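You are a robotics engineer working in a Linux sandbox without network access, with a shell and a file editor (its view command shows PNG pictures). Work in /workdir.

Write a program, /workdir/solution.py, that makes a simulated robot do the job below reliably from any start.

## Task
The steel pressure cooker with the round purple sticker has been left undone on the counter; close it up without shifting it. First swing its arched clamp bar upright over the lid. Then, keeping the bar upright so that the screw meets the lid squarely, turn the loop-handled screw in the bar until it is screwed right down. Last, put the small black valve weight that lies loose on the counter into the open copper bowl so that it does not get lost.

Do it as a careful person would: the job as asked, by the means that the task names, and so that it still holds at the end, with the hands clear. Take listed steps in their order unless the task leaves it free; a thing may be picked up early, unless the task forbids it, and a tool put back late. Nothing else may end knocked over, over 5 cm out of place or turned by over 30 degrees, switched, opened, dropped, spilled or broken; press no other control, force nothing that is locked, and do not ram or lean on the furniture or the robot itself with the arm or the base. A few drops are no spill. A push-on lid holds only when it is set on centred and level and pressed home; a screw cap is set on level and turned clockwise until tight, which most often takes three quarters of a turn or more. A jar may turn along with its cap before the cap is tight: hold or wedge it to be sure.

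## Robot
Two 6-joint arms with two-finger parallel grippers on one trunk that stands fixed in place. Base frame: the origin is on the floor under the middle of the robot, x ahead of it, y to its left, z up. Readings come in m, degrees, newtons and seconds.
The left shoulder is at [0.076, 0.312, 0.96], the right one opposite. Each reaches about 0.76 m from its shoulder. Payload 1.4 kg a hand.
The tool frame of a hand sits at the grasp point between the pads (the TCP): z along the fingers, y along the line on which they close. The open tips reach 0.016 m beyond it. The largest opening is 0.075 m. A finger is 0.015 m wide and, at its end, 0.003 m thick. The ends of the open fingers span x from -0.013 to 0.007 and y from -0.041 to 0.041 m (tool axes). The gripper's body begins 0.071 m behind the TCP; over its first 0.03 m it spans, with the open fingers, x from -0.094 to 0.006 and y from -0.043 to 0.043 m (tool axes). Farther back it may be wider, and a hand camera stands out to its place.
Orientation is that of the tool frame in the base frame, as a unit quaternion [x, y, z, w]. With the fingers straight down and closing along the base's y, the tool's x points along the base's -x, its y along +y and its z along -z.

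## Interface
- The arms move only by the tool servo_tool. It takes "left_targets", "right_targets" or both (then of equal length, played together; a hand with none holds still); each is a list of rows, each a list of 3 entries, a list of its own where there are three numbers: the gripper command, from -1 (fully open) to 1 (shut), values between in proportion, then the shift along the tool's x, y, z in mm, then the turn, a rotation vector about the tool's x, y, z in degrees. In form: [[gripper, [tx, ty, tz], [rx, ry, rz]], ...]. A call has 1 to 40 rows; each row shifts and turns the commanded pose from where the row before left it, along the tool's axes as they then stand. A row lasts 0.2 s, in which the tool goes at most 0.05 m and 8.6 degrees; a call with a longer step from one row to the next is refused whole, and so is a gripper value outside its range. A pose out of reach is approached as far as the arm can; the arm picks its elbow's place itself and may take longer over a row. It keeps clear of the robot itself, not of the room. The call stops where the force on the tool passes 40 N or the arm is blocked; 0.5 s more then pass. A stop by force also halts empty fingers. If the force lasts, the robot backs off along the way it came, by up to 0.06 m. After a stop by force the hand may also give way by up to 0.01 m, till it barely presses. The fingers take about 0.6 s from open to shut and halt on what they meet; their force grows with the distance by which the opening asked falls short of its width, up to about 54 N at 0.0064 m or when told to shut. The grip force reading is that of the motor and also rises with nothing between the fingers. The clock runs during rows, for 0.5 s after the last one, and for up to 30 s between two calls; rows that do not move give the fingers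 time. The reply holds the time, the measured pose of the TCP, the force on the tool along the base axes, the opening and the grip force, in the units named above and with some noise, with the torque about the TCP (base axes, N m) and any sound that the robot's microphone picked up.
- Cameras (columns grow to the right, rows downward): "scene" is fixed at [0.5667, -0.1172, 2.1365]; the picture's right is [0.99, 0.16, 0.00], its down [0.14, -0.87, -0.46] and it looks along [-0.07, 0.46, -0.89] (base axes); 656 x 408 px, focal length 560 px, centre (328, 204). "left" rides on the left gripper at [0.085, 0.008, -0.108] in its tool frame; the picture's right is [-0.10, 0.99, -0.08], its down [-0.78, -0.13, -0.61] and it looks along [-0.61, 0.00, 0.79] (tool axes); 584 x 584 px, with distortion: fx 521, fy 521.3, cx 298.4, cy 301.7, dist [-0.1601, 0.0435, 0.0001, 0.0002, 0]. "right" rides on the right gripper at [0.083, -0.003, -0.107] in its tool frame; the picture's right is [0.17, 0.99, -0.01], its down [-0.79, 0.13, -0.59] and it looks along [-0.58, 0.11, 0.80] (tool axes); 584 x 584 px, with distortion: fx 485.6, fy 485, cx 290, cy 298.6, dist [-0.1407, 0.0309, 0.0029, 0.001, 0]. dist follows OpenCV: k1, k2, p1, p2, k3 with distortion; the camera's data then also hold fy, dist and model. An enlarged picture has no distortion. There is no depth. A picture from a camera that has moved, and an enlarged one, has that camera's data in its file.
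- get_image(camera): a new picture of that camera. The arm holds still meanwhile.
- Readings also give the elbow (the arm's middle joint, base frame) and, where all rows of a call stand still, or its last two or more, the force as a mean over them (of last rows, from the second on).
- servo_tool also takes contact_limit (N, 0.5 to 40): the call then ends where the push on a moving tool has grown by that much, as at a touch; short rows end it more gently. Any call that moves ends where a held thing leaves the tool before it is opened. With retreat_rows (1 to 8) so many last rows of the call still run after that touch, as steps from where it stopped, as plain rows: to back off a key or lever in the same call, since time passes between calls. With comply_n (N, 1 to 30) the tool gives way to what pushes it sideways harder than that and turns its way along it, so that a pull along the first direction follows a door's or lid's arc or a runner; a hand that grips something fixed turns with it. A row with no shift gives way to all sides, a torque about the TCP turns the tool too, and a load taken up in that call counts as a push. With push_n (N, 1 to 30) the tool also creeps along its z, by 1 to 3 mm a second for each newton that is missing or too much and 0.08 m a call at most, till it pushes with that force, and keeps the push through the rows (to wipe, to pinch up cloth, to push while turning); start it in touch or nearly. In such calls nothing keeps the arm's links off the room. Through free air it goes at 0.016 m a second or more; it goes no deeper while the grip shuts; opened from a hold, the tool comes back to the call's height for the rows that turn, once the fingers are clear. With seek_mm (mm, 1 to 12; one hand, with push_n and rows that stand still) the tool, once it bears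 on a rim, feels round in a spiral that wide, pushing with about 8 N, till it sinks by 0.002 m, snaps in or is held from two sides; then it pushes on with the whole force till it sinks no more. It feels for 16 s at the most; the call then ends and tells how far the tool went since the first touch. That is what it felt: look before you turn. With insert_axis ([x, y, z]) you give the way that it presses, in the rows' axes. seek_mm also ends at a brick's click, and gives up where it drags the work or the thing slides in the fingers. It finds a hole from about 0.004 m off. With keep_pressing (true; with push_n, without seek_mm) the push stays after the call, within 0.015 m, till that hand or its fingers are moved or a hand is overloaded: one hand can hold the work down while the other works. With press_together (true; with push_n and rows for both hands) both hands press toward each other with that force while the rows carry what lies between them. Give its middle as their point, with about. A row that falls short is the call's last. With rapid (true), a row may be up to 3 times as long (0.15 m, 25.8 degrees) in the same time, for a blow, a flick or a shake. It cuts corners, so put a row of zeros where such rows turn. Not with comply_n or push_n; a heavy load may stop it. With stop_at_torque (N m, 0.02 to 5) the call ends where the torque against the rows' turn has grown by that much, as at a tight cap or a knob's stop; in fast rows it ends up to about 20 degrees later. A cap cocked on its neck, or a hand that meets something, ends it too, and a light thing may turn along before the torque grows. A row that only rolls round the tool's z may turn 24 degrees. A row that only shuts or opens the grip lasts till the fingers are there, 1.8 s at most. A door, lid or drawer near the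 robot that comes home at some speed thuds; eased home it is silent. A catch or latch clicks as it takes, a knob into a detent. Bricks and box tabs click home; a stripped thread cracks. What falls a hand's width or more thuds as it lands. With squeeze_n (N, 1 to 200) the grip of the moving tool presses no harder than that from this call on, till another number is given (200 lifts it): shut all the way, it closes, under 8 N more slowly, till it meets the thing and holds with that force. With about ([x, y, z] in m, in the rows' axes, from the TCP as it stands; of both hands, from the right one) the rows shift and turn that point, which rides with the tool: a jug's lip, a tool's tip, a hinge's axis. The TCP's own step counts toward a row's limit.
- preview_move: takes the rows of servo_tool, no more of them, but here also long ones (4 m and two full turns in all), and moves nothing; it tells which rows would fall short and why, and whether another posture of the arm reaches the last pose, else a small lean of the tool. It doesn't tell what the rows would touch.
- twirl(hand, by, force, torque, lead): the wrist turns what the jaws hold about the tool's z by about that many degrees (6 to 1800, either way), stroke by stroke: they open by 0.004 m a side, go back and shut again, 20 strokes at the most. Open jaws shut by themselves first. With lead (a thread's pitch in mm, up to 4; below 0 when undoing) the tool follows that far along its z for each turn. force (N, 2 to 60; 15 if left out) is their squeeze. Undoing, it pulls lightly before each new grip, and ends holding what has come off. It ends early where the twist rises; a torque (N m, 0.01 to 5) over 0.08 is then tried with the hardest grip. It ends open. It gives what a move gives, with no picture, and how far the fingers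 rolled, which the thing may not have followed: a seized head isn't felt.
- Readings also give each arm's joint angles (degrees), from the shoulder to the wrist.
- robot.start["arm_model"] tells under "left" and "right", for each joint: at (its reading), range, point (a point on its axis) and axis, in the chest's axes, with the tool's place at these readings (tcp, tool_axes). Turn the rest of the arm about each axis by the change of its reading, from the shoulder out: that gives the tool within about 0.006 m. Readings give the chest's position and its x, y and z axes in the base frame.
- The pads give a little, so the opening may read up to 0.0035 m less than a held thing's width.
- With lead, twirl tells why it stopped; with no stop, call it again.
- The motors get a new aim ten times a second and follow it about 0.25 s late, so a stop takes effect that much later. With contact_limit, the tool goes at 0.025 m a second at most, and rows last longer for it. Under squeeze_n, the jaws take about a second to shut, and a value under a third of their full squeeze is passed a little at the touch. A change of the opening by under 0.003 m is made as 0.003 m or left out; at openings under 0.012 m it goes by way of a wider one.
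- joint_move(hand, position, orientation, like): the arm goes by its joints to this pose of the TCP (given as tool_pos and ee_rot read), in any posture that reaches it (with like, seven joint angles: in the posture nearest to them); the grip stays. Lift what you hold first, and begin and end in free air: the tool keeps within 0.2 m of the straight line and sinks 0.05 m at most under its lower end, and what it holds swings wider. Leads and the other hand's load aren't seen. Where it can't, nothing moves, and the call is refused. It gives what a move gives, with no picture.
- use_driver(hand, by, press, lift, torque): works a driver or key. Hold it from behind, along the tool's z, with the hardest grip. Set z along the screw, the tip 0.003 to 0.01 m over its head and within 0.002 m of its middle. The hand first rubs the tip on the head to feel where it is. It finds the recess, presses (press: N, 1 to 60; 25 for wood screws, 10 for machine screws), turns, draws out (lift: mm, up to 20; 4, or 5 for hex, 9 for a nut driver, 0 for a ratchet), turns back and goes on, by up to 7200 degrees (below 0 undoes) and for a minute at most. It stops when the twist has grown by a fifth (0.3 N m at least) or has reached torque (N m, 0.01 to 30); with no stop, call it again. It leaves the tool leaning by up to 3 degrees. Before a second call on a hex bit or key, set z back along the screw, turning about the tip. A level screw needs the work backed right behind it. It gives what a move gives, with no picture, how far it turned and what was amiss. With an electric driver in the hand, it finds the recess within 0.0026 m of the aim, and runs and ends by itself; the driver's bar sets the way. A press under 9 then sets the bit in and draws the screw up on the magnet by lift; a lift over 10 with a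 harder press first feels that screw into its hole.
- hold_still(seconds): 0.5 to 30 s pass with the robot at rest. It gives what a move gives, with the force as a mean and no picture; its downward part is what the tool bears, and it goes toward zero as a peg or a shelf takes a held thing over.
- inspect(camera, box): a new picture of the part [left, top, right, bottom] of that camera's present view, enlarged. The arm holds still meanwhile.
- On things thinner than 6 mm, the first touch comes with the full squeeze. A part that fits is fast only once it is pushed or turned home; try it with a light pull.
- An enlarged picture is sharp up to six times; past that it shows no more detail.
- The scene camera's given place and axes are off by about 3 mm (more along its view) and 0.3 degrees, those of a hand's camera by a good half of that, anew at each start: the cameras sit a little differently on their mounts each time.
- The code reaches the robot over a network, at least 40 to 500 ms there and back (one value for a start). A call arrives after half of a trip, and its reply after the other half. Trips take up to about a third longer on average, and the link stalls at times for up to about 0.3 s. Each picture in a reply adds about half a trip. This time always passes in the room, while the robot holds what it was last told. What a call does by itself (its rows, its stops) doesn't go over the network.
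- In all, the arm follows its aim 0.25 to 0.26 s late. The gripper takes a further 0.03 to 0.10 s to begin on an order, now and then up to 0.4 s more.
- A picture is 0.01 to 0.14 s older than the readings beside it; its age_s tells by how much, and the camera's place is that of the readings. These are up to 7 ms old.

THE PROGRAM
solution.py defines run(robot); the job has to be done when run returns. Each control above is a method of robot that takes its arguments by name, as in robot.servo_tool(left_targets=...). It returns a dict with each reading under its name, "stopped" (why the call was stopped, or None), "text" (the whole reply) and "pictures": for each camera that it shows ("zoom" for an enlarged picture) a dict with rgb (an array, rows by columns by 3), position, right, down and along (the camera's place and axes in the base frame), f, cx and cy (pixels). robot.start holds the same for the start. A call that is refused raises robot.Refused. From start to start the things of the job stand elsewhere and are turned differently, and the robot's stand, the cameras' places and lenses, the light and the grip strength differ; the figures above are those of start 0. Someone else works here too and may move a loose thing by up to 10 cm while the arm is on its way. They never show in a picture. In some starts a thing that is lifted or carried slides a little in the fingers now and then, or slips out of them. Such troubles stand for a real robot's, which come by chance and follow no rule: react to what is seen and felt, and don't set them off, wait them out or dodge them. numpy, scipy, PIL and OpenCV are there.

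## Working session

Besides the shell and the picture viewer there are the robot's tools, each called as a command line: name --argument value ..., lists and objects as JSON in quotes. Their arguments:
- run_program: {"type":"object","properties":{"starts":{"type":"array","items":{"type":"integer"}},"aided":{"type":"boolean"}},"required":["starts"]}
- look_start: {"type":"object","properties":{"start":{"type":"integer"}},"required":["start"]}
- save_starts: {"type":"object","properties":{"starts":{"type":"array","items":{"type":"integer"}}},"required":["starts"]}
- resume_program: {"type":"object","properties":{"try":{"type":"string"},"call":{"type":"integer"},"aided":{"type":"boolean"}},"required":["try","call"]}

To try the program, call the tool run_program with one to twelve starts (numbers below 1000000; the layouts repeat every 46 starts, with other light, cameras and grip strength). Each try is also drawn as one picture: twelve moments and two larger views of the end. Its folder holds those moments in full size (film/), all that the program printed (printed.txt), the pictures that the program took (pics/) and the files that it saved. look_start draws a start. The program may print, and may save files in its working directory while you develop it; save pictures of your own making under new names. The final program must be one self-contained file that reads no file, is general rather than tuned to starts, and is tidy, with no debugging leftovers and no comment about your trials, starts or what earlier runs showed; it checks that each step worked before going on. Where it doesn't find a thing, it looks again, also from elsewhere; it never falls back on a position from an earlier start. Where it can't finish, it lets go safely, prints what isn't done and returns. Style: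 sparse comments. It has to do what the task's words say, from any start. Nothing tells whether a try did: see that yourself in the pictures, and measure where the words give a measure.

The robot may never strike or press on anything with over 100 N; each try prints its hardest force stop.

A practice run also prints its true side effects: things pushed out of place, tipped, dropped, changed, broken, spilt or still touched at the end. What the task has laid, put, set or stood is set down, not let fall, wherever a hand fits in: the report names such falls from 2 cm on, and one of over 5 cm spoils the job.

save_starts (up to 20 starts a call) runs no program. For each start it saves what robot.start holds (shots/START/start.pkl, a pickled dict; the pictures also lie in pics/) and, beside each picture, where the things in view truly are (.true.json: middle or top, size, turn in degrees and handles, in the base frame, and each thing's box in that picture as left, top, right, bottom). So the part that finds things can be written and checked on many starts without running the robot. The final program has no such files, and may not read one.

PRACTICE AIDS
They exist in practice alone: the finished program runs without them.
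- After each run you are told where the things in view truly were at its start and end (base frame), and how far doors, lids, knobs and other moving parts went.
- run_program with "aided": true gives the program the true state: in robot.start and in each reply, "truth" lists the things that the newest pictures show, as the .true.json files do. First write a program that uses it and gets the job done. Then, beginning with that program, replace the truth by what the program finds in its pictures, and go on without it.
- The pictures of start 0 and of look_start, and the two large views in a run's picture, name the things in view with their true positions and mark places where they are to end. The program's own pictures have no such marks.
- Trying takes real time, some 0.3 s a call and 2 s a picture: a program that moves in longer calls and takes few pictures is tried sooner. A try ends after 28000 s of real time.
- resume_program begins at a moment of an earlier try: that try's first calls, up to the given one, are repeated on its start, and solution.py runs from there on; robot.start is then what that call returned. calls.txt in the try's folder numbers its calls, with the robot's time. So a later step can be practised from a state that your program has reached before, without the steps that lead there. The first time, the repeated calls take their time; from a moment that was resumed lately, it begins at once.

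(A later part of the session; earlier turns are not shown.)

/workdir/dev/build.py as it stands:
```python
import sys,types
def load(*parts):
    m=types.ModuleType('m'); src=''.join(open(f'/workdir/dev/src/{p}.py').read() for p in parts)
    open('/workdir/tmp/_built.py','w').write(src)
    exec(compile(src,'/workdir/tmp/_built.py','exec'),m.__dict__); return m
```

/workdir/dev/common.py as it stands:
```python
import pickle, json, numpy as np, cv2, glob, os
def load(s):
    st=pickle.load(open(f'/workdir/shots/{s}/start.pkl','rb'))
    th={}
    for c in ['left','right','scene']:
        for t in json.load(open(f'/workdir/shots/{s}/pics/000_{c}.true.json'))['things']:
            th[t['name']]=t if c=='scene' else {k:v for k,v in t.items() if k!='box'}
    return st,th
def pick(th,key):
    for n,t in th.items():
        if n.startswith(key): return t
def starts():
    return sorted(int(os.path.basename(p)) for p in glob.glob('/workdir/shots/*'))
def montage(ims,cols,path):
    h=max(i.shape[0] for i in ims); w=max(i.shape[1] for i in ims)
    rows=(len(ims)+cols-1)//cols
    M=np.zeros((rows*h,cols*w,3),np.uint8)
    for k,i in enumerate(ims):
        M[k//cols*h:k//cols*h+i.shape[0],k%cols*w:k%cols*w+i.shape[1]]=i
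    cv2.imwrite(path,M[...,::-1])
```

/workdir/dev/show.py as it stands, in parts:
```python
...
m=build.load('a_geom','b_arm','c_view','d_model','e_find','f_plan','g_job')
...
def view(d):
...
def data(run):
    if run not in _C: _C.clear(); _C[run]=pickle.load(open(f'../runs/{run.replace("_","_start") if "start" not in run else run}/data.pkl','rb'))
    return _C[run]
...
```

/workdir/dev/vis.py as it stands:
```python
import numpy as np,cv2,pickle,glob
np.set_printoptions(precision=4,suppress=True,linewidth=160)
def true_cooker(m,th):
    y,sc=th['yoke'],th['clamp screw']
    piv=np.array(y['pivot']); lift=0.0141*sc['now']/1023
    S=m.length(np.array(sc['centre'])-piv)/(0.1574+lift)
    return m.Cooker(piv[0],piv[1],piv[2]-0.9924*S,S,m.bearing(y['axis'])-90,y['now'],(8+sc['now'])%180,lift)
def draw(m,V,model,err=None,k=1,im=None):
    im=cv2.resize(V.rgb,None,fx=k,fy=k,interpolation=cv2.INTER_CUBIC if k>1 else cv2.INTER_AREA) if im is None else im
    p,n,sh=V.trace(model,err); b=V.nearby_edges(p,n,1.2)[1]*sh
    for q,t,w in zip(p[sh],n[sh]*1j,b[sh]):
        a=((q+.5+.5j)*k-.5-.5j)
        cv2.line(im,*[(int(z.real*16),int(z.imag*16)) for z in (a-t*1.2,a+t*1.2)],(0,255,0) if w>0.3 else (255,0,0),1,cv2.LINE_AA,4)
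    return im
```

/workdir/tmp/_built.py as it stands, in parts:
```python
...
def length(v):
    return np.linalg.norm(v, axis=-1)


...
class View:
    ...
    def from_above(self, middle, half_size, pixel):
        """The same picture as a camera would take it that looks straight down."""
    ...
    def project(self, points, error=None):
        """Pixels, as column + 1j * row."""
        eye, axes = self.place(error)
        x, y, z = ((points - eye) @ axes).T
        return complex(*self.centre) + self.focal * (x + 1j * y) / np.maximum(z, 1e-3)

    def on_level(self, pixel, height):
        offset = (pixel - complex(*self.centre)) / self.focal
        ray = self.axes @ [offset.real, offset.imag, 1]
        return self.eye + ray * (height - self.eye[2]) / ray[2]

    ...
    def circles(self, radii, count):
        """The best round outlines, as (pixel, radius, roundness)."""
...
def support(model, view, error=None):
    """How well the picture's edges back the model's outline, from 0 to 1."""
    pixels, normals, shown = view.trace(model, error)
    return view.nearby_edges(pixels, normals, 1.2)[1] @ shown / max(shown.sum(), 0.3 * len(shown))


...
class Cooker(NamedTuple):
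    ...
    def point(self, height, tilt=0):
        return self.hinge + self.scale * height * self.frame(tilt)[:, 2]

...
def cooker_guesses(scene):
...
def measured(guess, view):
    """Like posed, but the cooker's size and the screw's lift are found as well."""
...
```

run_program --starts '[67,62,91,78,70,71,72,73,75,76]' --aided true

```text
start 67: the program ran to its end; ended at 398 s after 237 calls; force stops 0; side effects: pressure cooker valve weight was let fall 3 cm into its place; picture: runs/026_start67/film.png
truly, at the start (base frame, m): yoke of the sixth steel pressure cooker from the l middle [0.609, -0.028, 0.981], turned to 70.0 degrees (shut 0.0, open 70.0); clamp screw of the sixth steel pressure cooker fro middle [0.536, -0.025, 1.008], turned to 1023.1 degrees (shut 0.0, open 1080.0); pressure cooker valve weight middle [0.598, 0.139, 0.872], turned -141.0 degrees; copper weighing bowl middle [0.792, 0.221, 0.887], turned 17.0 degrees; clamp spindle of the sixth steel pressure cooker f middle [0.583, -0.027, 0.991], slid to 0.0137 (shut 0.0, open 0.016); steel pressure cooker middle [0.691, -0.032, 0.93], turned -93.0 degrees; pressure cooker lid middle [0.691, -0.032, 1.016], turned -93.0 degrees; right stock cupboard door middle [0.543, -0.266, 0.488], turned to 0.0 degrees (shut 0.0, open 108.0); gift card middle [0.634, 0.658, 0.863], turned -13.0 degrees
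truly, at the end (base frame, m): yoke of the sixth steel pressure cooker from the l middle [0.694, -0.032, 1.038], turned to 0.0 degrees (shut 0.0, open 70.0); clamp screw of the sixth steel pressure cooker fro middle [0.694, -0.032, 1.103], turned to 0.0 degrees (shut 0.0, open 1080.0); pressure cooker valve weight middle [0.787, 0.215, 0.873], turned -129.0 degrees; copper weighing bowl middle [0.791, 0.221, 0.887], turned 17.0 degrees
truly, parts that move: yoke of the sixth steel pressure cooker from the l turns from 0 (shut) to 70 (open) degrees: 70 at the start, -0 to 70 on the way, 0 at the end; clamp screw of the sixth steel pressure cooker fro turns from 0 (shut) to 1080 (open) degrees: 1023.1 at the start, -0 to 1024 on the way, 0 at the end; clamp spindle of the sixth steel pressure cooker f slides from 0 (shut) to 16 (open) mm: 13.7 at the start, -0 to 13.7 on the way, -0 at the end; right stock cupboard door turns from 0 (shut) to 108 (open) degrees: 0 at the start, 0 to 0 on the way, 0 at the end; shop scale tare button slides from 0 (shut) to 2 (open) mm: -0 at the start, -0 to -0 on the way, -0 at the end; left stock cupboard door turns from 0 (shut) to 108 (open) degrees: 0 at the start, 0 to 0 on the way, 0 at the end; card reader enter key slides from 0 (shut) to 2 (open) mm: -0 at the start, -0 to -0 on the way, -0 at the end; card reader five key slides from 0 (shut) to 2 (open) mm: -0 at the start, -0 to -0 on the way, -0 at the end
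Done: the cooker is closed and the valve weight is in the bowl.
END 0/0/3mm/-1 cpu 119

start 62: the program ran to its end; ended at 425 s after 234 calls; force stops 0; side effects: pressure cooker valve weight was let fall 4 cm into its place; picture: runs/026_start62/film.png
truly, at the start (base frame, m): yoke of the sixth steel pressure cooker from the l middle [0.532, -0.193, 1.096], turned to 70.0 degrees (shut 0.0, open 70.0); clamp screw of the sixth steel pressure cooker fro middle [0.45, -0.191, 1.126], turned to 1023.1 degrees (shut 0.0, open 1080.0); pressure cooker valve weight middle [0.53, 0.103, 0.974], turned -110.0 degrees; copper weighing bowl middle [0.786, 0.104, 0.99], turned -45.0 degrees; clamp spindle of the sixth steel pressure cooker f middle [0.503, -0.192, 1.107], slid to 0.0153 (shut 0.0, open 0.018)
truly, at the end (base frame, m): yoke of the sixth steel pressure cooker from the l middle [0.624, -0.192, 1.161], turned to 0.0 degrees (shut 0.0, open 70.0); clamp screw of the sixth steel pressure cooker fro middle [0.624, -0.192, 1.233], turned to -0.0 degrees (shut 0.0, open 1080.0); pressure cooker valve weight middle [0.808, 0.101, 0.976], turned -120.0 degrees; copper weighing bowl middle [0.785, 0.104, 0.99], turned -45.0 degrees; pressure cooker lid middle [0.624, -0.192, 1.136], turned -94.0 degrees; clamp spindle of the sixth steel pressure cooker f middle [0.624, -0.192, 1.176], slid to -0.0 (shut 0.0, open 0.018); steel pressure cooker middle [0.624, -0.192, 1.039], turned -94.0 degrees
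truly, parts that move: yoke of the sixth steel pressure cooker from the l turns from 0 (shut) to 70 (open) degrees: 70 at the start, -0 to 70 on the way, 0 at the end; clamp screw of the sixth steel pressure cooker fro turns from 0 (shut) to 1080 (open) degrees: 1023.1 at the start, -0 to 1023.1 on the way, -0 at the end; clamp spindle of the sixth steel pressure cooker f slides from 0 (shut) to 18 (open) mm: 15.3 at the start, 0 to 15.3 on the way, -0 at the end; shop scale tare button slides from 0 (shut) to 2 (open) mm: -0 at the start, -0 to -0 on the way, -0 at the end; left stock cupboard door turns from 0 (shut) to 108 (open) degrees: 0 at the start, 0 to 0 on the way, 0 at the end; card reader enter key slides from 0 (shut) to 2 (open) mm: -0 at the start, -0 to -0 on the way, -0 at the end
Done: the cooker is closed and the valve weight is in the bowl.
END 0/0/3mm/-3 cpu 122

start 91: the program ran to its end; ended at 359 s after 234 calls; force stops 0; side effects: pressure cooker valve weight was let fall 2 cm into its place; picture: runs/026_start91/film.png
truly, at the start (base frame, m): yoke of the sixth steel pressure cooker from the l middle [0.577, -0.034, 1.05], turned to 70.0 degrees (shut 0.0, open 70.0); clamp screw of the sixth steel pressure cooker fro middle [0.5, -0.02, 1.078], turned to 1023.1 degrees (shut 0.0, open 1080.0); pressure cooker valve weight middle [0.629, 0.192, 0.932], turned -124.0 degrees; copper weighing bowl middle [0.804, 0.123, 0.948], turned -99.0 degrees; clamp spindle of the sixth steel pressure cooker f middle [0.55, -0.029, 1.06], slid to 0.0146 (shut 0.0, open 0.017); right stock cupboard door middle [0.498, -0.294, 0.521], turned to 0.0 degrees (shut 0.0, open 108.0); left stock cupboard door middle [0.495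, 0.168, 0.521], turned to 0.0 degrees (shut 0.0, open 108.0); steel pressure cooker middle [0.663, -0.05, 0.995], turned -101.0 degrees
truly, at the end (base frame, m): yoke of the sixth steel pressure cooker from the l middle [0.667, -0.049, 1.111], turned to 0.0 degrees (shut 0.0, open 70.0); clamp screw of the sixth steel pressure cooker fro middle [0.667, -0.049, 1.18], turned to 0.0 degrees (shut 0.0, open 1080.0); pressure cooker valve weight middle [0.778, 0.1, 0.934], turned 105.0 degrees; copper weighing bowl middle [0.803, 0.125, 0.948], turned -103.0 degrees; clamp spindle of the sixth steel pressure cooker f middle [0.667, -0.049, 1.126], slid to -0.0 (shut 0.0, open 0.017)
truly, parts that move: yoke of the sixth steel pressure cooker from the l turns from 0 (shut) to 70 (open) degrees: 70 at the start, -0 to 70 on the way, 0 at the end; clamp screw of the sixth steel pressure cooker fro turns from 0 (shut) to 1080 (open) degrees: 1023.1 at the start, -0 to 1023.2 on the way, 0 at the end; clamp spindle of the sixth steel pressure cooker f slides from 0 (shut) to 17 (open) mm: 14.6 at the start, -0 to 14.7 on the way, -0 at the end; right stock cupboard door turns from 0 (shut) to 108 (open) degrees: 0 at the start, 0 to 0 on the way, 0 at the end; left stock cupboard door turns from 0 (shut) to 108 (open) degrees: 0 at the start, 0 to 0 on the way, 0 at the end; shop scale tare button slides from 0 (shut) to 2 (open) mm: -0 at the start, -0 to -0 on the way, -0 at the end; card reader enter key slides from 0 (shut) to 2 (open) mm: -0 at the start, -0 to -0 on the way, -0 at the end
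Done: the cooker is closed and the valve weight is in the bowl.
END 0/0/4mm/-3 cpu 119

start 78: the program ran to its end; ended at 458 s after 248 calls; force stops 0; side effects: none; picture: runs/026_start78/film.png
truly, at the start (base frame, m): yoke of the sixth steel pressure cooker from the l middle [0.634, -0.046, 0.955], turned to 70.0 degrees (shut 0.0, open 70.0); clamp screw of the sixth steel pressure cooker fro middle [0.599, 0.016, 0.981], turned to 1023.1 degrees (shut 0.0, open 1080.0); pressure cooker valve weight middle [0.622, 0.053, 0.848], turned -23.0 degrees; copper weighing bowl middle [0.811, 0.15, 0.863], turned -35.0 degrees; steel pressure cooker middle [0.673, -0.116, 0.905], turned -151.0 degrees; pressure cooker lid middle [0.673, -0.116, 0.989], turned -151.0 degrees; gift card middle [0.627, 0.559, 0.84], turned -14.0 degrees; clamp spindle of the sixth steel pressure cooker f middle [0.622, -0.024, 0.964], slid to 0.0134 (shut 0.0, open 0.016); coin middle [0.786, 0.42, 0.84], turned -94.0 degrees; right stock cupboard door middle [0.51, -0.341, 0.473], turned to 0.0 degrees (shut 0.0, open 108.0); ink pad middle [0.823, -0.455, 0.847], turned -94.0 degrees; coin middle [0.824, 0.422, 0.84], turned -94.0 degrees; card reader enter key middle [0.817, 0.463, 0.862], slid to -0.0 (shut 0.0, open 0.002)
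truly, at the end (base frame, m): yoke of the sixth steel pressure cooker from the l middle [0.676, -0.117, 1.011], turned to 0.0 degrees (shut 0.0, open 70.0); clamp screw of the sixth steel pressure cooker fro middle [0.676, -0.117, 1.074], turned to 0.0 degrees (shut 0.0, open 1080.0); pressure cooker valve weight middle [0.796, 0.158, 0.85], turned -6.0 degrees; copper weighing bowl middle [0.808, 0.152, 0.863], turned -38.0 degrees
truly, parts that move: yoke of the sixth steel pressure cooker from the l turns from 0 (shut) to 70 (open) degrees: 70 at the start, 0 to 70 on the way, 0 at the end; clamp screw of the sixth steel pressure cooker fro turns from 0 (shut) to 1080 (open) degrees: 1023.1 at the start, -0 to 1024.2 on the way, 0 at the end; clamp spindle of the sixth steel pressure cooker f slides from 0 (shut) to 16 (open) mm: 13.4 at the start, 0 to 13.4 on the way, -0 at the end; right stock cupboard door turns from 0 (shut) to 108 (open) degrees: 0 at the start, 0 to 0 on the way, 0 at the end; card reader enter key slides from 0 (shut) to 2 (open) mm: -0 at the start, -0 to -0 on the way, -0 at the end; shop scale tare button slides from 0 (shut) to 2 (open) mm: -0 at the start, -0 to -0 on the way, -0 at the end; left stock cupboard door turns from 0 (shut) to 108 (open) degrees: 0 at the start, 0 to 0 on the way, 0 at the end; card reader five key slides from 0 (shut) to 2 (open) mm: -0 at the start, -0 to -0 on the way, -0 at the end
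Trouble: the weight is not where it was
Done: the cooker is closed and the valve weight is in the bowl.
END 0/0/3mm/-5 cpu 131

start 70: the program ran to its end; ended at 468 s after 250 calls; force stops 0; side effects: none; picture: runs/026_start70/film.png
truly, at the start (base frame, m): yoke of the sixth steel pressure cooker from the l middle [0.616, 0.096, 1.08], turned to 70.0 degrees (shut 0.0, open 70.0); clamp screw of the sixth steel pressure cooker fro middle [0.545, 0.136, 1.11], turned to 1023.1 degrees (shut 0.0, open 1080.0); pressure cooker valve weight middle [0.65, 0.2, 0.959], turned -79.0 degrees; copper weighing bowl middle [0.768, 0.436, 0.975], turned -86.0 degrees; clamp spindle of the sixth steel pressure cooker f middle [0.591, 0.11, 1.09], slid to 0.0151 (shut 0.0, open 0.018); right stock cupboard door middle [0.564, -0.212, 0.535], turned to 0.0 degrees (shut 0.0, open 108.0); left stock cupboard door middle [0.509, 0.261, 0.535], turned to 0.0 degrees (shut 0.0, open 108.0)
truly, at the end (base frame, m): yoke of the sixth steel pressure cooker from the l middle [0.696, 0.052, 1.143], turned to 0.0 degrees (shut 0.0, open 70.0); clamp screw of the sixth steel pressure cooker fro middle [0.696, 0.052, 1.215], turned to 0.0 degrees (shut 0.0, open 1080.0); pressure cooker valve weight middle [0.764, 0.445, 0.961], turned -64.0 degrees; copper weighing bowl middle [0.766, 0.436, 0.975], turned -86.0 degrees
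truly, parts that move: yoke of the sixth steel pressure cooker from the l turns from 0 (shut) to 70 (open) degrees: 70 at the start, -0 to 70 on the way, 0 at the end; clamp screw of the sixth steel pressure cooker fro turns from 0 (shut) to 1080 (open) degrees: 1023.1 at the start, -0 to 1023.1 on the way, 0 at the end; clamp spindle of the sixth steel pressure cooker f slides from 0 (shut) to 18 (open) mm: 15.1 at the start, 0 to 15.1 on the way, -0 at the end; right stock cupboard door turns from 0 (shut) to 108 (open) degrees: 0 at the start, 0 to 0 on the way, 0 at the end; left stock cupboard door turns from 0 (shut) to 108 (open) degrees: 0 at the start, 0 to 0 on the way, 0 at the end; counter kettle bail turns from 0 (shut) to 70 (open) degrees: 0 at the start, 0 to 0 on the way, 0 at the end; shop scale tare button slides from 0 (shut) to 2 (open) mm: -0 at the start, -0 to -0 on the way, -0 at the end
Trouble: the weight is not where it was
Done: the cooker is closed and the valve weight is in the bowl.
END 0/0/2mm/-0 cpu 140

start 71: the program ran to its end; ended at 881 s after 335 calls; force stops 0; side effects: none; picture: runs/026_start71/film.png
truly, at the start (base frame, m): yoke of the sixth steel pressure cooker from the l middle [0.61, -0.009, 0.944], turned to 70.0 degrees (shut 0.0, open 70.0); clamp screw of the sixth steel pressure cooker fro middle [0.539, -0.004, 0.97], turned to 1023.1 degrees (shut 0.0, open 1080.0); pressure cooker valve weight middle [0.588, 0.129, 0.838], turned 137.0 degrees; copper weighing bowl middle [0.722, 0.179, 0.852], turned -143.0 degrees; clamp spindle of the sixth steel pressure cooker f middle [0.585, -0.007, 0.953], slid to 0.0132 (shut 0.0, open 0.015); steel pressure cooker middle [0.689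, -0.015, 0.894], turned -94.0 degrees; pressure cooker lid middle [0.689, -0.015, 0.978], turned -94.0 degrees; coin middle [0.765, 0.528, 0.83], turned 89.0 degrees; right stock cupboard door middle [0.535, -0.239, 0.466], turned to 0.0 degrees (shut 0.0, open 108.0)
truly, at the end (base frame, m): yoke of the sixth steel pressure cooker from the l middle [0.694, -0.014, 0.999], turned to 0.0 degrees (shut 0.0, open 70.0); clamp screw of the sixth steel pressure cooker fro middle [0.694, -0.014, 1.061], turned to 0.0 degrees (shut 0.0, open 1080.0); pressure cooker valve weight middle [0.74, 0.172, 0.839], turned 161.0 degrees; copper weighing bowl middle [0.721, 0.181, 0.852], turned -144.0 degrees
truly, parts that move: yoke of the sixth steel pressure cooker from the l turns from 0 (shut) to 70 (open) degrees: 70 at the start, -0 to 70 on the way, 0 at the end; clamp screw of the sixth steel pressure cooker fro turns from 0 (shut) to 1080 (open) degrees: 1023.1 at the start, -0 to 1023.1 on the way, 0 at the end; clamp spindle of the sixth steel pressure cooker f slides from 0 (shut) to 15 (open) mm: 13.2 at the start, 0 to 13.2 on the way, -0 at the end; right stock cupboard door turns from 0 (shut) to 108 (open) degrees: 0 at the start, 0 to 0 on the way, 0 at the end; shop scale tare button slides from 0 (shut) to 2 (open) mm: -0 at the start, -0 to -0 on the way, -0 at the end; left stock cupboard door turns from 0 (shut) to 108 (open) degrees: 0 at the start, 0 to 0 on the way, 0 at the end; card reader enter key slides from 0 (shut) to 2 (open) mm: -0 at the start, -0 to -0 on the way, -0 at the end; card reader five key slides from 0 (shut) to 2 (open) mm: -0 at the start, -0 to -0 on the way, -0 at the end
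Trouble: the cooker is not in sight
Trouble: the weight is not where it was
Done: the cooker is closed and the valve weight is in the bowl.
END 0/0/5mm/-2 cpu 390

start 72: the program ran to its end; ended at 403 s after 257 calls; force stops 0; side effects: none; picture: runs/026_start72/film.png
truly, at the start (base frame, m): yoke of the sixth steel pressure cooker from the l middle [0.619, 0.03, 0.966], turned to 70.0 degrees (shut 0.0, open 70.0); clamp screw of the sixth steel pressure cooker fro middle [0.554, 0.0, 0.992], turned to 1023.1 degrees (shut 0.0, open 1080.0); pressure cooker valve weight middle [0.559, 0.267, 0.859], turned 86.0 degrees; copper weighing bowl middle [0.701, 0.349, 0.874], turned 123.0 degrees; clamp spindle of the sixth steel pressure cooker f middle [0.596, 0.02, 0.975], slid to 0.0133 (shut 0.0, open 0.015); steel pressure cooker middle [0.691, 0.063, 0.916], turned -65.0 degrees; pressure cooker lid middle [0.691, 0.063, 1.0], turned -65.0 degrees; left stock cupboard door middle [0.522, 0.228, 0.485], turned to 0.0 degrees (shut 0.0, open 108.0); coin middle [0.696, 0.607, 0.851], turned -84.0 degrees; gift card middle [0.515, 0.714, 0.851], turned -4.0 degrees; right stock cupboard door middle [0.569, -0.189, 0.485], turned to 0.0 degrees (shut 0.0, open 108.0)
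truly, at the end (base frame, m): yoke of the sixth steel pressure cooker from the l middle [0.698, 0.068, 1.021], turned to 0.0 degrees (shut 0.0, open 70.0); clamp screw of the sixth steel pressure cooker fro middle [0.698, 0.068, 1.084], turned to 0.0 degrees (shut 0.0, open 1080.0); pressure cooker valve weight middle [0.712, 0.352, 0.861], turned 83.0 degrees; copper weighing bowl middle [0.698, 0.351, 0.874], turned 122.0 degrees
truly, parts that move: yoke of the sixth steel pressure cooker from the l turns from 0 (shut) to 70 (open) degrees: 70 at the start, -0 to 70 on the way, 0 at the end; clamp screw of the sixth steel pressure cooker fro turns from 0 (shut) to 1080 (open) degrees: 1023.1 at the start, -0 to 1023.1 on the way, 0 at the end; clamp spindle of the sixth steel pressure cooker f slides from 0 (shut) to 15 (open) mm: 13.3 at the start, -0 to 13.3 on the way, -0 at the end; left stock cupboard door turns from 0 (shut) to 108 (open) degrees: 0 at the start, 0 to 0 on the way, 0 at the end; right stock cupboard door turns from 0 (shut) to 108 (open) degrees: 0 at the start, 0 to 0 on the way, 0 at the end; counter kettle bail turns from 0 (shut) to 70 (open) degrees: 0 at the start, 0 to 0 on the way, 0 at the end; card reader enter key slides from 0 (shut) to 2 (open) mm: -0 at the start, -0 to -0 on the way, -0 at the end; shop scale tare button slides from 0 (shut) to 2 (open) mm: -0 at the start, -0 to -0 on the way, -0 at the end
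Trouble: the weight is not where it was
Done: the cooker is closed and the valve weight is in the bowl.
END 0/0/9mm/-4 cpu 134

start 73: the program ran to its end; ended at 365 s after 238 calls; force stops 0; side effects: none; picture: runs/026_start73/film.png
truly, at the start (base frame, m): yoke of the sixth steel pressure cooker from the l middle [0.577, 0.018, 1.073], turned to 70.0 degrees (shut 0.0, open 70.0); clamp screw of the sixth steel pressure cooker fro middle [0.498, 0.024, 1.102], turned to 1023.1 degrees (shut 0.0, open 1080.0); pressure cooker valve weight middle [0.56, 0.243, 0.953], turned 36.0 degrees; copper weighing bowl middle [0.713, 0.292, 0.969], turned 133.0 degrees; left stock cupboard door middle [0.492, 0.204, 0.535], turned to 0.0 degrees (shut 0.0, open 108.0); clamp spindle of the sixth steel pressure cooker f middle [0.549, 0.02, 1.083], slid to 0.0149 (shut 0.0, open 0.017); right stock cupboard door middle [0.546, -0.263, 0.535], turned to 0.0 degrees (shut 0.0, open 108.0)
truly, at the end (base frame, m): yoke of the sixth steel pressure cooker from the l middle [0.673, 0.016, 1.135], turned to 0.0 degrees (shut 0.0, open 70.0); clamp screw of the sixth steel pressure cooker fro middle [0.672, 0.016, 1.205], turned to 0.0 degrees (shut 0.0, open 1080.0); pressure cooker valve weight middle [0.727, 0.298, 0.955], turned 43.0 degrees; copper weighing bowl middle [0.713, 0.292, 0.969], turned 133.0 degrees
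truly, parts that move: yoke of the sixth steel pressure cooker from the l turns from 0 (shut) to 70 (open) degrees: 70 at the start, -0 to 70 on the way, 0 at the end; clamp screw of the sixth steel pressure cooker fro turns from 0 (shut) to 1080 (open) degrees: 1023.1 at the start, -0 to 1023.1 on the way, 0 at the end; left stock cupboard door turns from 0 (shut) to 108 (open) degrees: 0 at the start, 0 to 0 on the way, 0 at the end; clamp spindle of the sixth steel pressure cooker f slides from 0 (shut) to 17 (open) mm: 14.9 at the start, -0 to 14.9 on the way, -0 at the end; right stock cupboard door turns from 0 (shut) to 108 (open) degrees: 0 at the start, 0 to 0 on the way, 0 at the end; shop scale tare button slides from 0 (shut) to 2 (open) mm: -0 at the start, -0 to -0 on the way, -0 at the end; card reader enter key slides from 0 (shut) to 2 (open) mm: -0 at the start, -0 to -0 on the way, -0 at the end; card reader five key slides from 0 (shut) to 2 (open) mm: -0 at the start, -0 to -0 on the way, -0 at the end
Done: the cooker is closed and the valve weight is in the bowl.
END 0/0/7mm/-6 cpu 123

start 75: the program ran to its end; ended at 377 s after 222 calls; force stops 0; side effects: none; picture: runs/026_start75/film.png
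truly, at the start (base frame, m): yoke of the sixth steel pressure cooker from the l middle [0.621, 0.07, 0.999], turned to 70.0 degrees (shut 0.0, open 70.0); clamp screw of the sixth steel pressure cooker fro middle [0.564, 0.118, 1.026], turned to 1023.1 degrees (shut 0.0, open 1080.0); pressure cooker valve weight middle [0.687, 0.212, 0.889], turned -75.0 degrees; copper weighing bowl middle [0.782, 0.297, 0.904], turned -93.0 degrees; clamp spindle of the sixth steel pressure cooker f middle [0.601, 0.087, 1.009], slid to 0.0138 (shut 0.0, open 0.016); steel pressure cooker middle [0.684, 0.017, 0.948], turned -130.0 degrees; right stock cupboard door middle [0.545, -0.235, 0.501], turned to 0.0 degrees (shut 0.0, open 108.0); pressure cooker lid middle [0.684, 0.017, 1.035], turned -130.0 degrees; left stock cupboard door middle [0.537, 0.201, 0.501], turned to 0.0 degrees (shut 0.0, open 108.0); gift card middle [0.578, 0.703, 0.88], turned -9.0 degrees; coin middle [0.755, 0.575, 0.88], turned -89.0 degrees
truly, at the end (base frame, m): yoke of the sixth steel pressure cooker from the l middle [0.689, 0.015, 1.057], turned to 0.0 degrees (shut 0.0, open 70.0); clamp screw of the sixth steel pressure cooker fro middle [0.689, 0.015, 1.122], turned to 0.0 degrees (shut 0.0, open 1080.0); pressure cooker valve weight middle [0.779, 0.313, 0.891], turned -44.0 degrees; copper weighing bowl middle [0.776, 0.296, 0.904], turned -95.0 degrees
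truly, parts that move: yoke of the sixth steel pressure cooker from the l turns from 0 (shut) to 70 (open) degrees: 70 at the start, -0 to 70 on the way, 0 at the end; clamp screw of the sixth steel pressure cooker fro turns from 0 (shut) to 1080 (open) degrees: 1023.1 at the start, -0 to 1026.4 on the way, 0 at the end; clamp spindle of the sixth steel pressure cooker f slides from 0 (shut) to 16 (open) mm: 13.8 at the start, -0 to 13.9 on the way, -0 at the end; right stock cupboard door turns from 0 (shut) to 108 (open) degrees: 0 at the start, 0 to 0 on the way, 0 at the end; left stock cupboard door turns from 0 (shut) to 108 (open) degrees: 0 at the start, 0 to 0 on the way, 0 at the end; shop scale tare button slides from 0 (shut) to 2 (open) mm: -0 at the start, -0 to -0 on the way, -0 at the end; counter kettle bail turns from 0 (shut) to 70 (open) degrees: -0 at the start, -0 to -0 on the way, -0 at the end; card reader enter key slides from 0 (shut) to 2 (open) mm: -0 at the start, -0 to -0 on the way, -0 at the end
Done: the cooker is closed and the valve weight is in the bowl.
END 0/0/5mm/-4 cpu 114

start 76: the program ran to its end; ended at 443 s after 247 calls; force stops 0; side effects: none; picture: runs/026_start76/film.png
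truly, at the start (base frame, m): yoke of the sixth steel pressure cooker from the l middle [0.614, -0.031, 1.081], turned to 70.0 degrees (shut 0.0, open 70.0); clamp screw of the sixth steel pressure cooker fro middle [0.566, -0.096, 1.111], turned to 1023.1 degrees (shut 0.0, open 1080.0); pressure cooker valve weight middle [0.514, 0.208, 0.961], turned 94.0 degrees; copper weighing bowl middle [0.718, 0.385, 0.977], turned 43.0 degrees; left stock cupboard door middle [0.493, 0.23, 0.539], turned to 0.0 degrees (shut 0.0, open 108.0); right stock cupboard door middle [0.541, -0.241, 0.539], turned to 0.0 degrees (shut 0.0, open 108.0); clamp spindle of the sixth steel pressure cooker f middle [0.597, -0.054, 1.092], slid to 0.015 (shut 0.0, open 0.017)
truly, at the end (base frame, m): yoke of the sixth steel pressure cooker from the l middle [0.663, 0.044, 1.144], turned to 0.0 degrees (shut 0.0, open 70.0); clamp screw of the sixth steel pressure cooker fro middle [0.663, 0.044, 1.215], turned to 0.0 degrees (shut 0.0, open 1080.0); pressure cooker valve weight middle [0.724, 0.392, 0.963], turned 113.0 degrees; copper weighing bowl middle [0.717, 0.387, 0.977], turned 41.0 degrees
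truly, parts that move: yoke of the sixth steel pressure cooker from the l turns from 0 (shut) to 70 (open) degrees: 70 at the start, -0 to 70 on the way, 0 at the end; clamp screw of the sixth steel pressure cooker fro turns from 0 (shut) to 1080 (open) degrees: 1023.1 at the start, -0 to 1023.1 on the way, 0 at the end; left stock cupboard door turns from 0 (shut) to 108 (open) degrees: 0 at the start, 0 to 0 on the way, 0 at the end; right stock cupboard door turns from 0 (shut) to 108 (open) degrees: 0 at the start, 0 to 0 on the way, 0 at the end; clamp spindle of the sixth steel pressure cooker f slides from 0 (shut) to 17 (open) mm: 15 at the start, -0 to 15 on the way, -0 at the end; shop scale tare button slides from 0 (shut) to 2 (open) mm: -0 at the start, -0 to -0 on the way, -0 at the end; card reader enter key slides from 0 (shut) to 2 (open) mm: -0 at the start, -0 to -0 on the way, -0 at the end; card reader five key slides from 0 (shut) to 2 (open) mm: -0 at the start, -0 to -0 on the way, -0 at the end
Done: the cooker is closed and the valve weight is in the bowl.
END 0/0/5mm/-8 cpu 126
```

```bash
cd /workdir/dev; export OMP_NUM_THREADS=1 OPENBLAS_NUM_THREADS=1; cp -r src ../tmp/src_026; head -16 ../runs/026_start71/log.txt | cut -c1-110; cat > t65.py <<'E'
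from show import *
D=data('026_71'); tc=true_cooker(m,D[0]['truth']); print(np.round(tc,3))
i=[i for i,x in enumerate(D) if x['name']=='scene'][2]; V=view(D[i]); print(D[i]['n'])
top=V.from_above(np.r_[m.WORKPLACE,1.04],m.WORKPLACE_SIZE,.002); G=m.cooker_guesses(V)
for g in G[:4]: print(np.round(g,3),round(m.support(g,top),2))
Z=view(D[i+1]); c=m.measured(G[0],Z); print('measured',np.round(c,3),m.support(c,Z)); c=m.measured(tc._replace(rise=0),Z); print('from truth',np.round(c,3),m.support(c,Z))
for p,r,q in top.circles(np.arange(24,39,.7),40):
    if m.length(top.on_level(p,tc.point(m.LID_HEIGHT)[2])-tc.point(m.LID_HEIGHT))<.04: print('circle',p,r,q)
print(top.project(tc.point(m.LID_HEIGHT)),abs(top.project(tc.point(m.LID_HEIGHT)+m.X*m.LID_RADIUS*tc.scale)-top.project(tc.point(m.LID_HEIGHT))),[round(float(q),2) for p,r,q in top.circles(np.arange(24,39,.7),14)])
E
python3 t65.py; python3 show.py 026_71:1,2
```

```text
 spot_cooker 2  sup 0.72 [0.688, -0.017, 0.0, 0.926, 175.547, 70.587, 131.367, 0.014] 
raise_arms 6  
 spot_cooker 10  sup 0.25 
 spot_cooker 16  sup 0.25 
 spot_cooker 23  sup 0.26 
 spot_cooker 30  sup 0.30 
 spot_cooker 37  sup 0.23 
 spot_cooker 44  sup 0.05 
 spot_cooker 51  sup 0.25 
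 spot_cooker 58  sup 0.32 
 spot_cooker 65  sup 0.31 
close_cooker 66  FAILED the cooker is not in sight
 spot_cooker 70  sup 0.25 
 spot_cooker 76  sup 0.31 
 spot_cooker 83  sup 0.31 
 spot_cooker 90  sup 0.06 
[   0.689   -0.015   -0.012    0.934 -184.004   70.     131.1      0.014]
7
[  0.64    0.016   0.      0.88  117.63    0.101   7.997   0.   ] 0.4
[  0.667  -0.052   0.      0.874 154.979  70.626 156.339   0.013] 0.39
[  0.677  -0.035   0.      0.976  87.875  70.24  137.7     0.013] 0.35
[  0.924   0.379   0.      0.911 245.778  69.395 122.16    0.013] 0.34
measured [  0.653   0.029   0.      0.846 112.919   0.799  10.855   0.   ] 0.35060795000569933
from truth [   0.688   -0.017    0.       0.926 -184.42    70.527  131.582    0.014] 0.7249475244036092
circle (253+542j) 30.299999999999994 0.6660735
circle (254+546j) 31.699999999999992 0.664394
circle (246+542j) 35.89999999999999 0.603035
(257.6713994461209+539.7160999547928j) 26.411697716237484 [0.67, 0.66, 0.62, 0.6, 0.5, 0.44, 0.41, 0.4, 0.38, 0.37, 0.36, 0.36, 0.36, 0.36]
```

View /workdir/tmp/a.png

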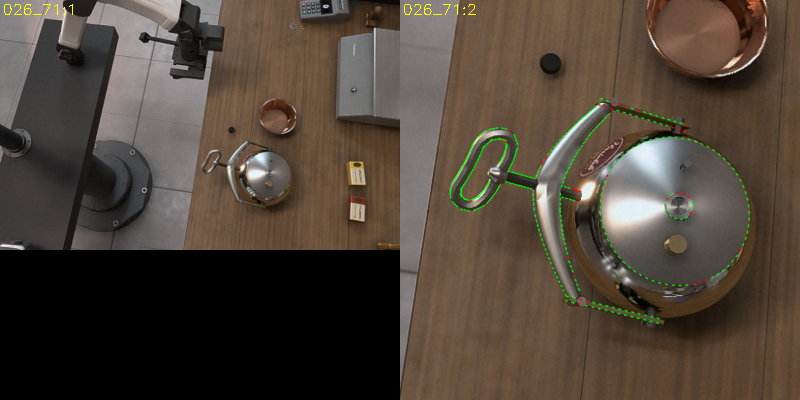

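```bash
cd /workdir/dev; wc -l src/*; cat mk.sh
```

```text
   91 src/a_geom.py
  190 src/b_arm.py
  236 src/c_view.py
  202 src/d_model.py
  174 src/e_find.py
  196 src/f_plan.py
  407 src/g_job.py
   85 src/z_spy.py
 1581 total
#!/bin/bash
# mk.sh final | mk.sh "swing=1,squeeze=3"
cd /workdir/dev; cat src/{a_geom,b_arm,c_view,d_model,e_find,f_plan,g_job}.py > ../solution.py
[ "$1" = final ] || { echo "OPT=dict($1)"; cat src/z_spy.py; } >> ../solution.py
python3 -m py_compile ../solution.py && wc -l ../solution.py
```

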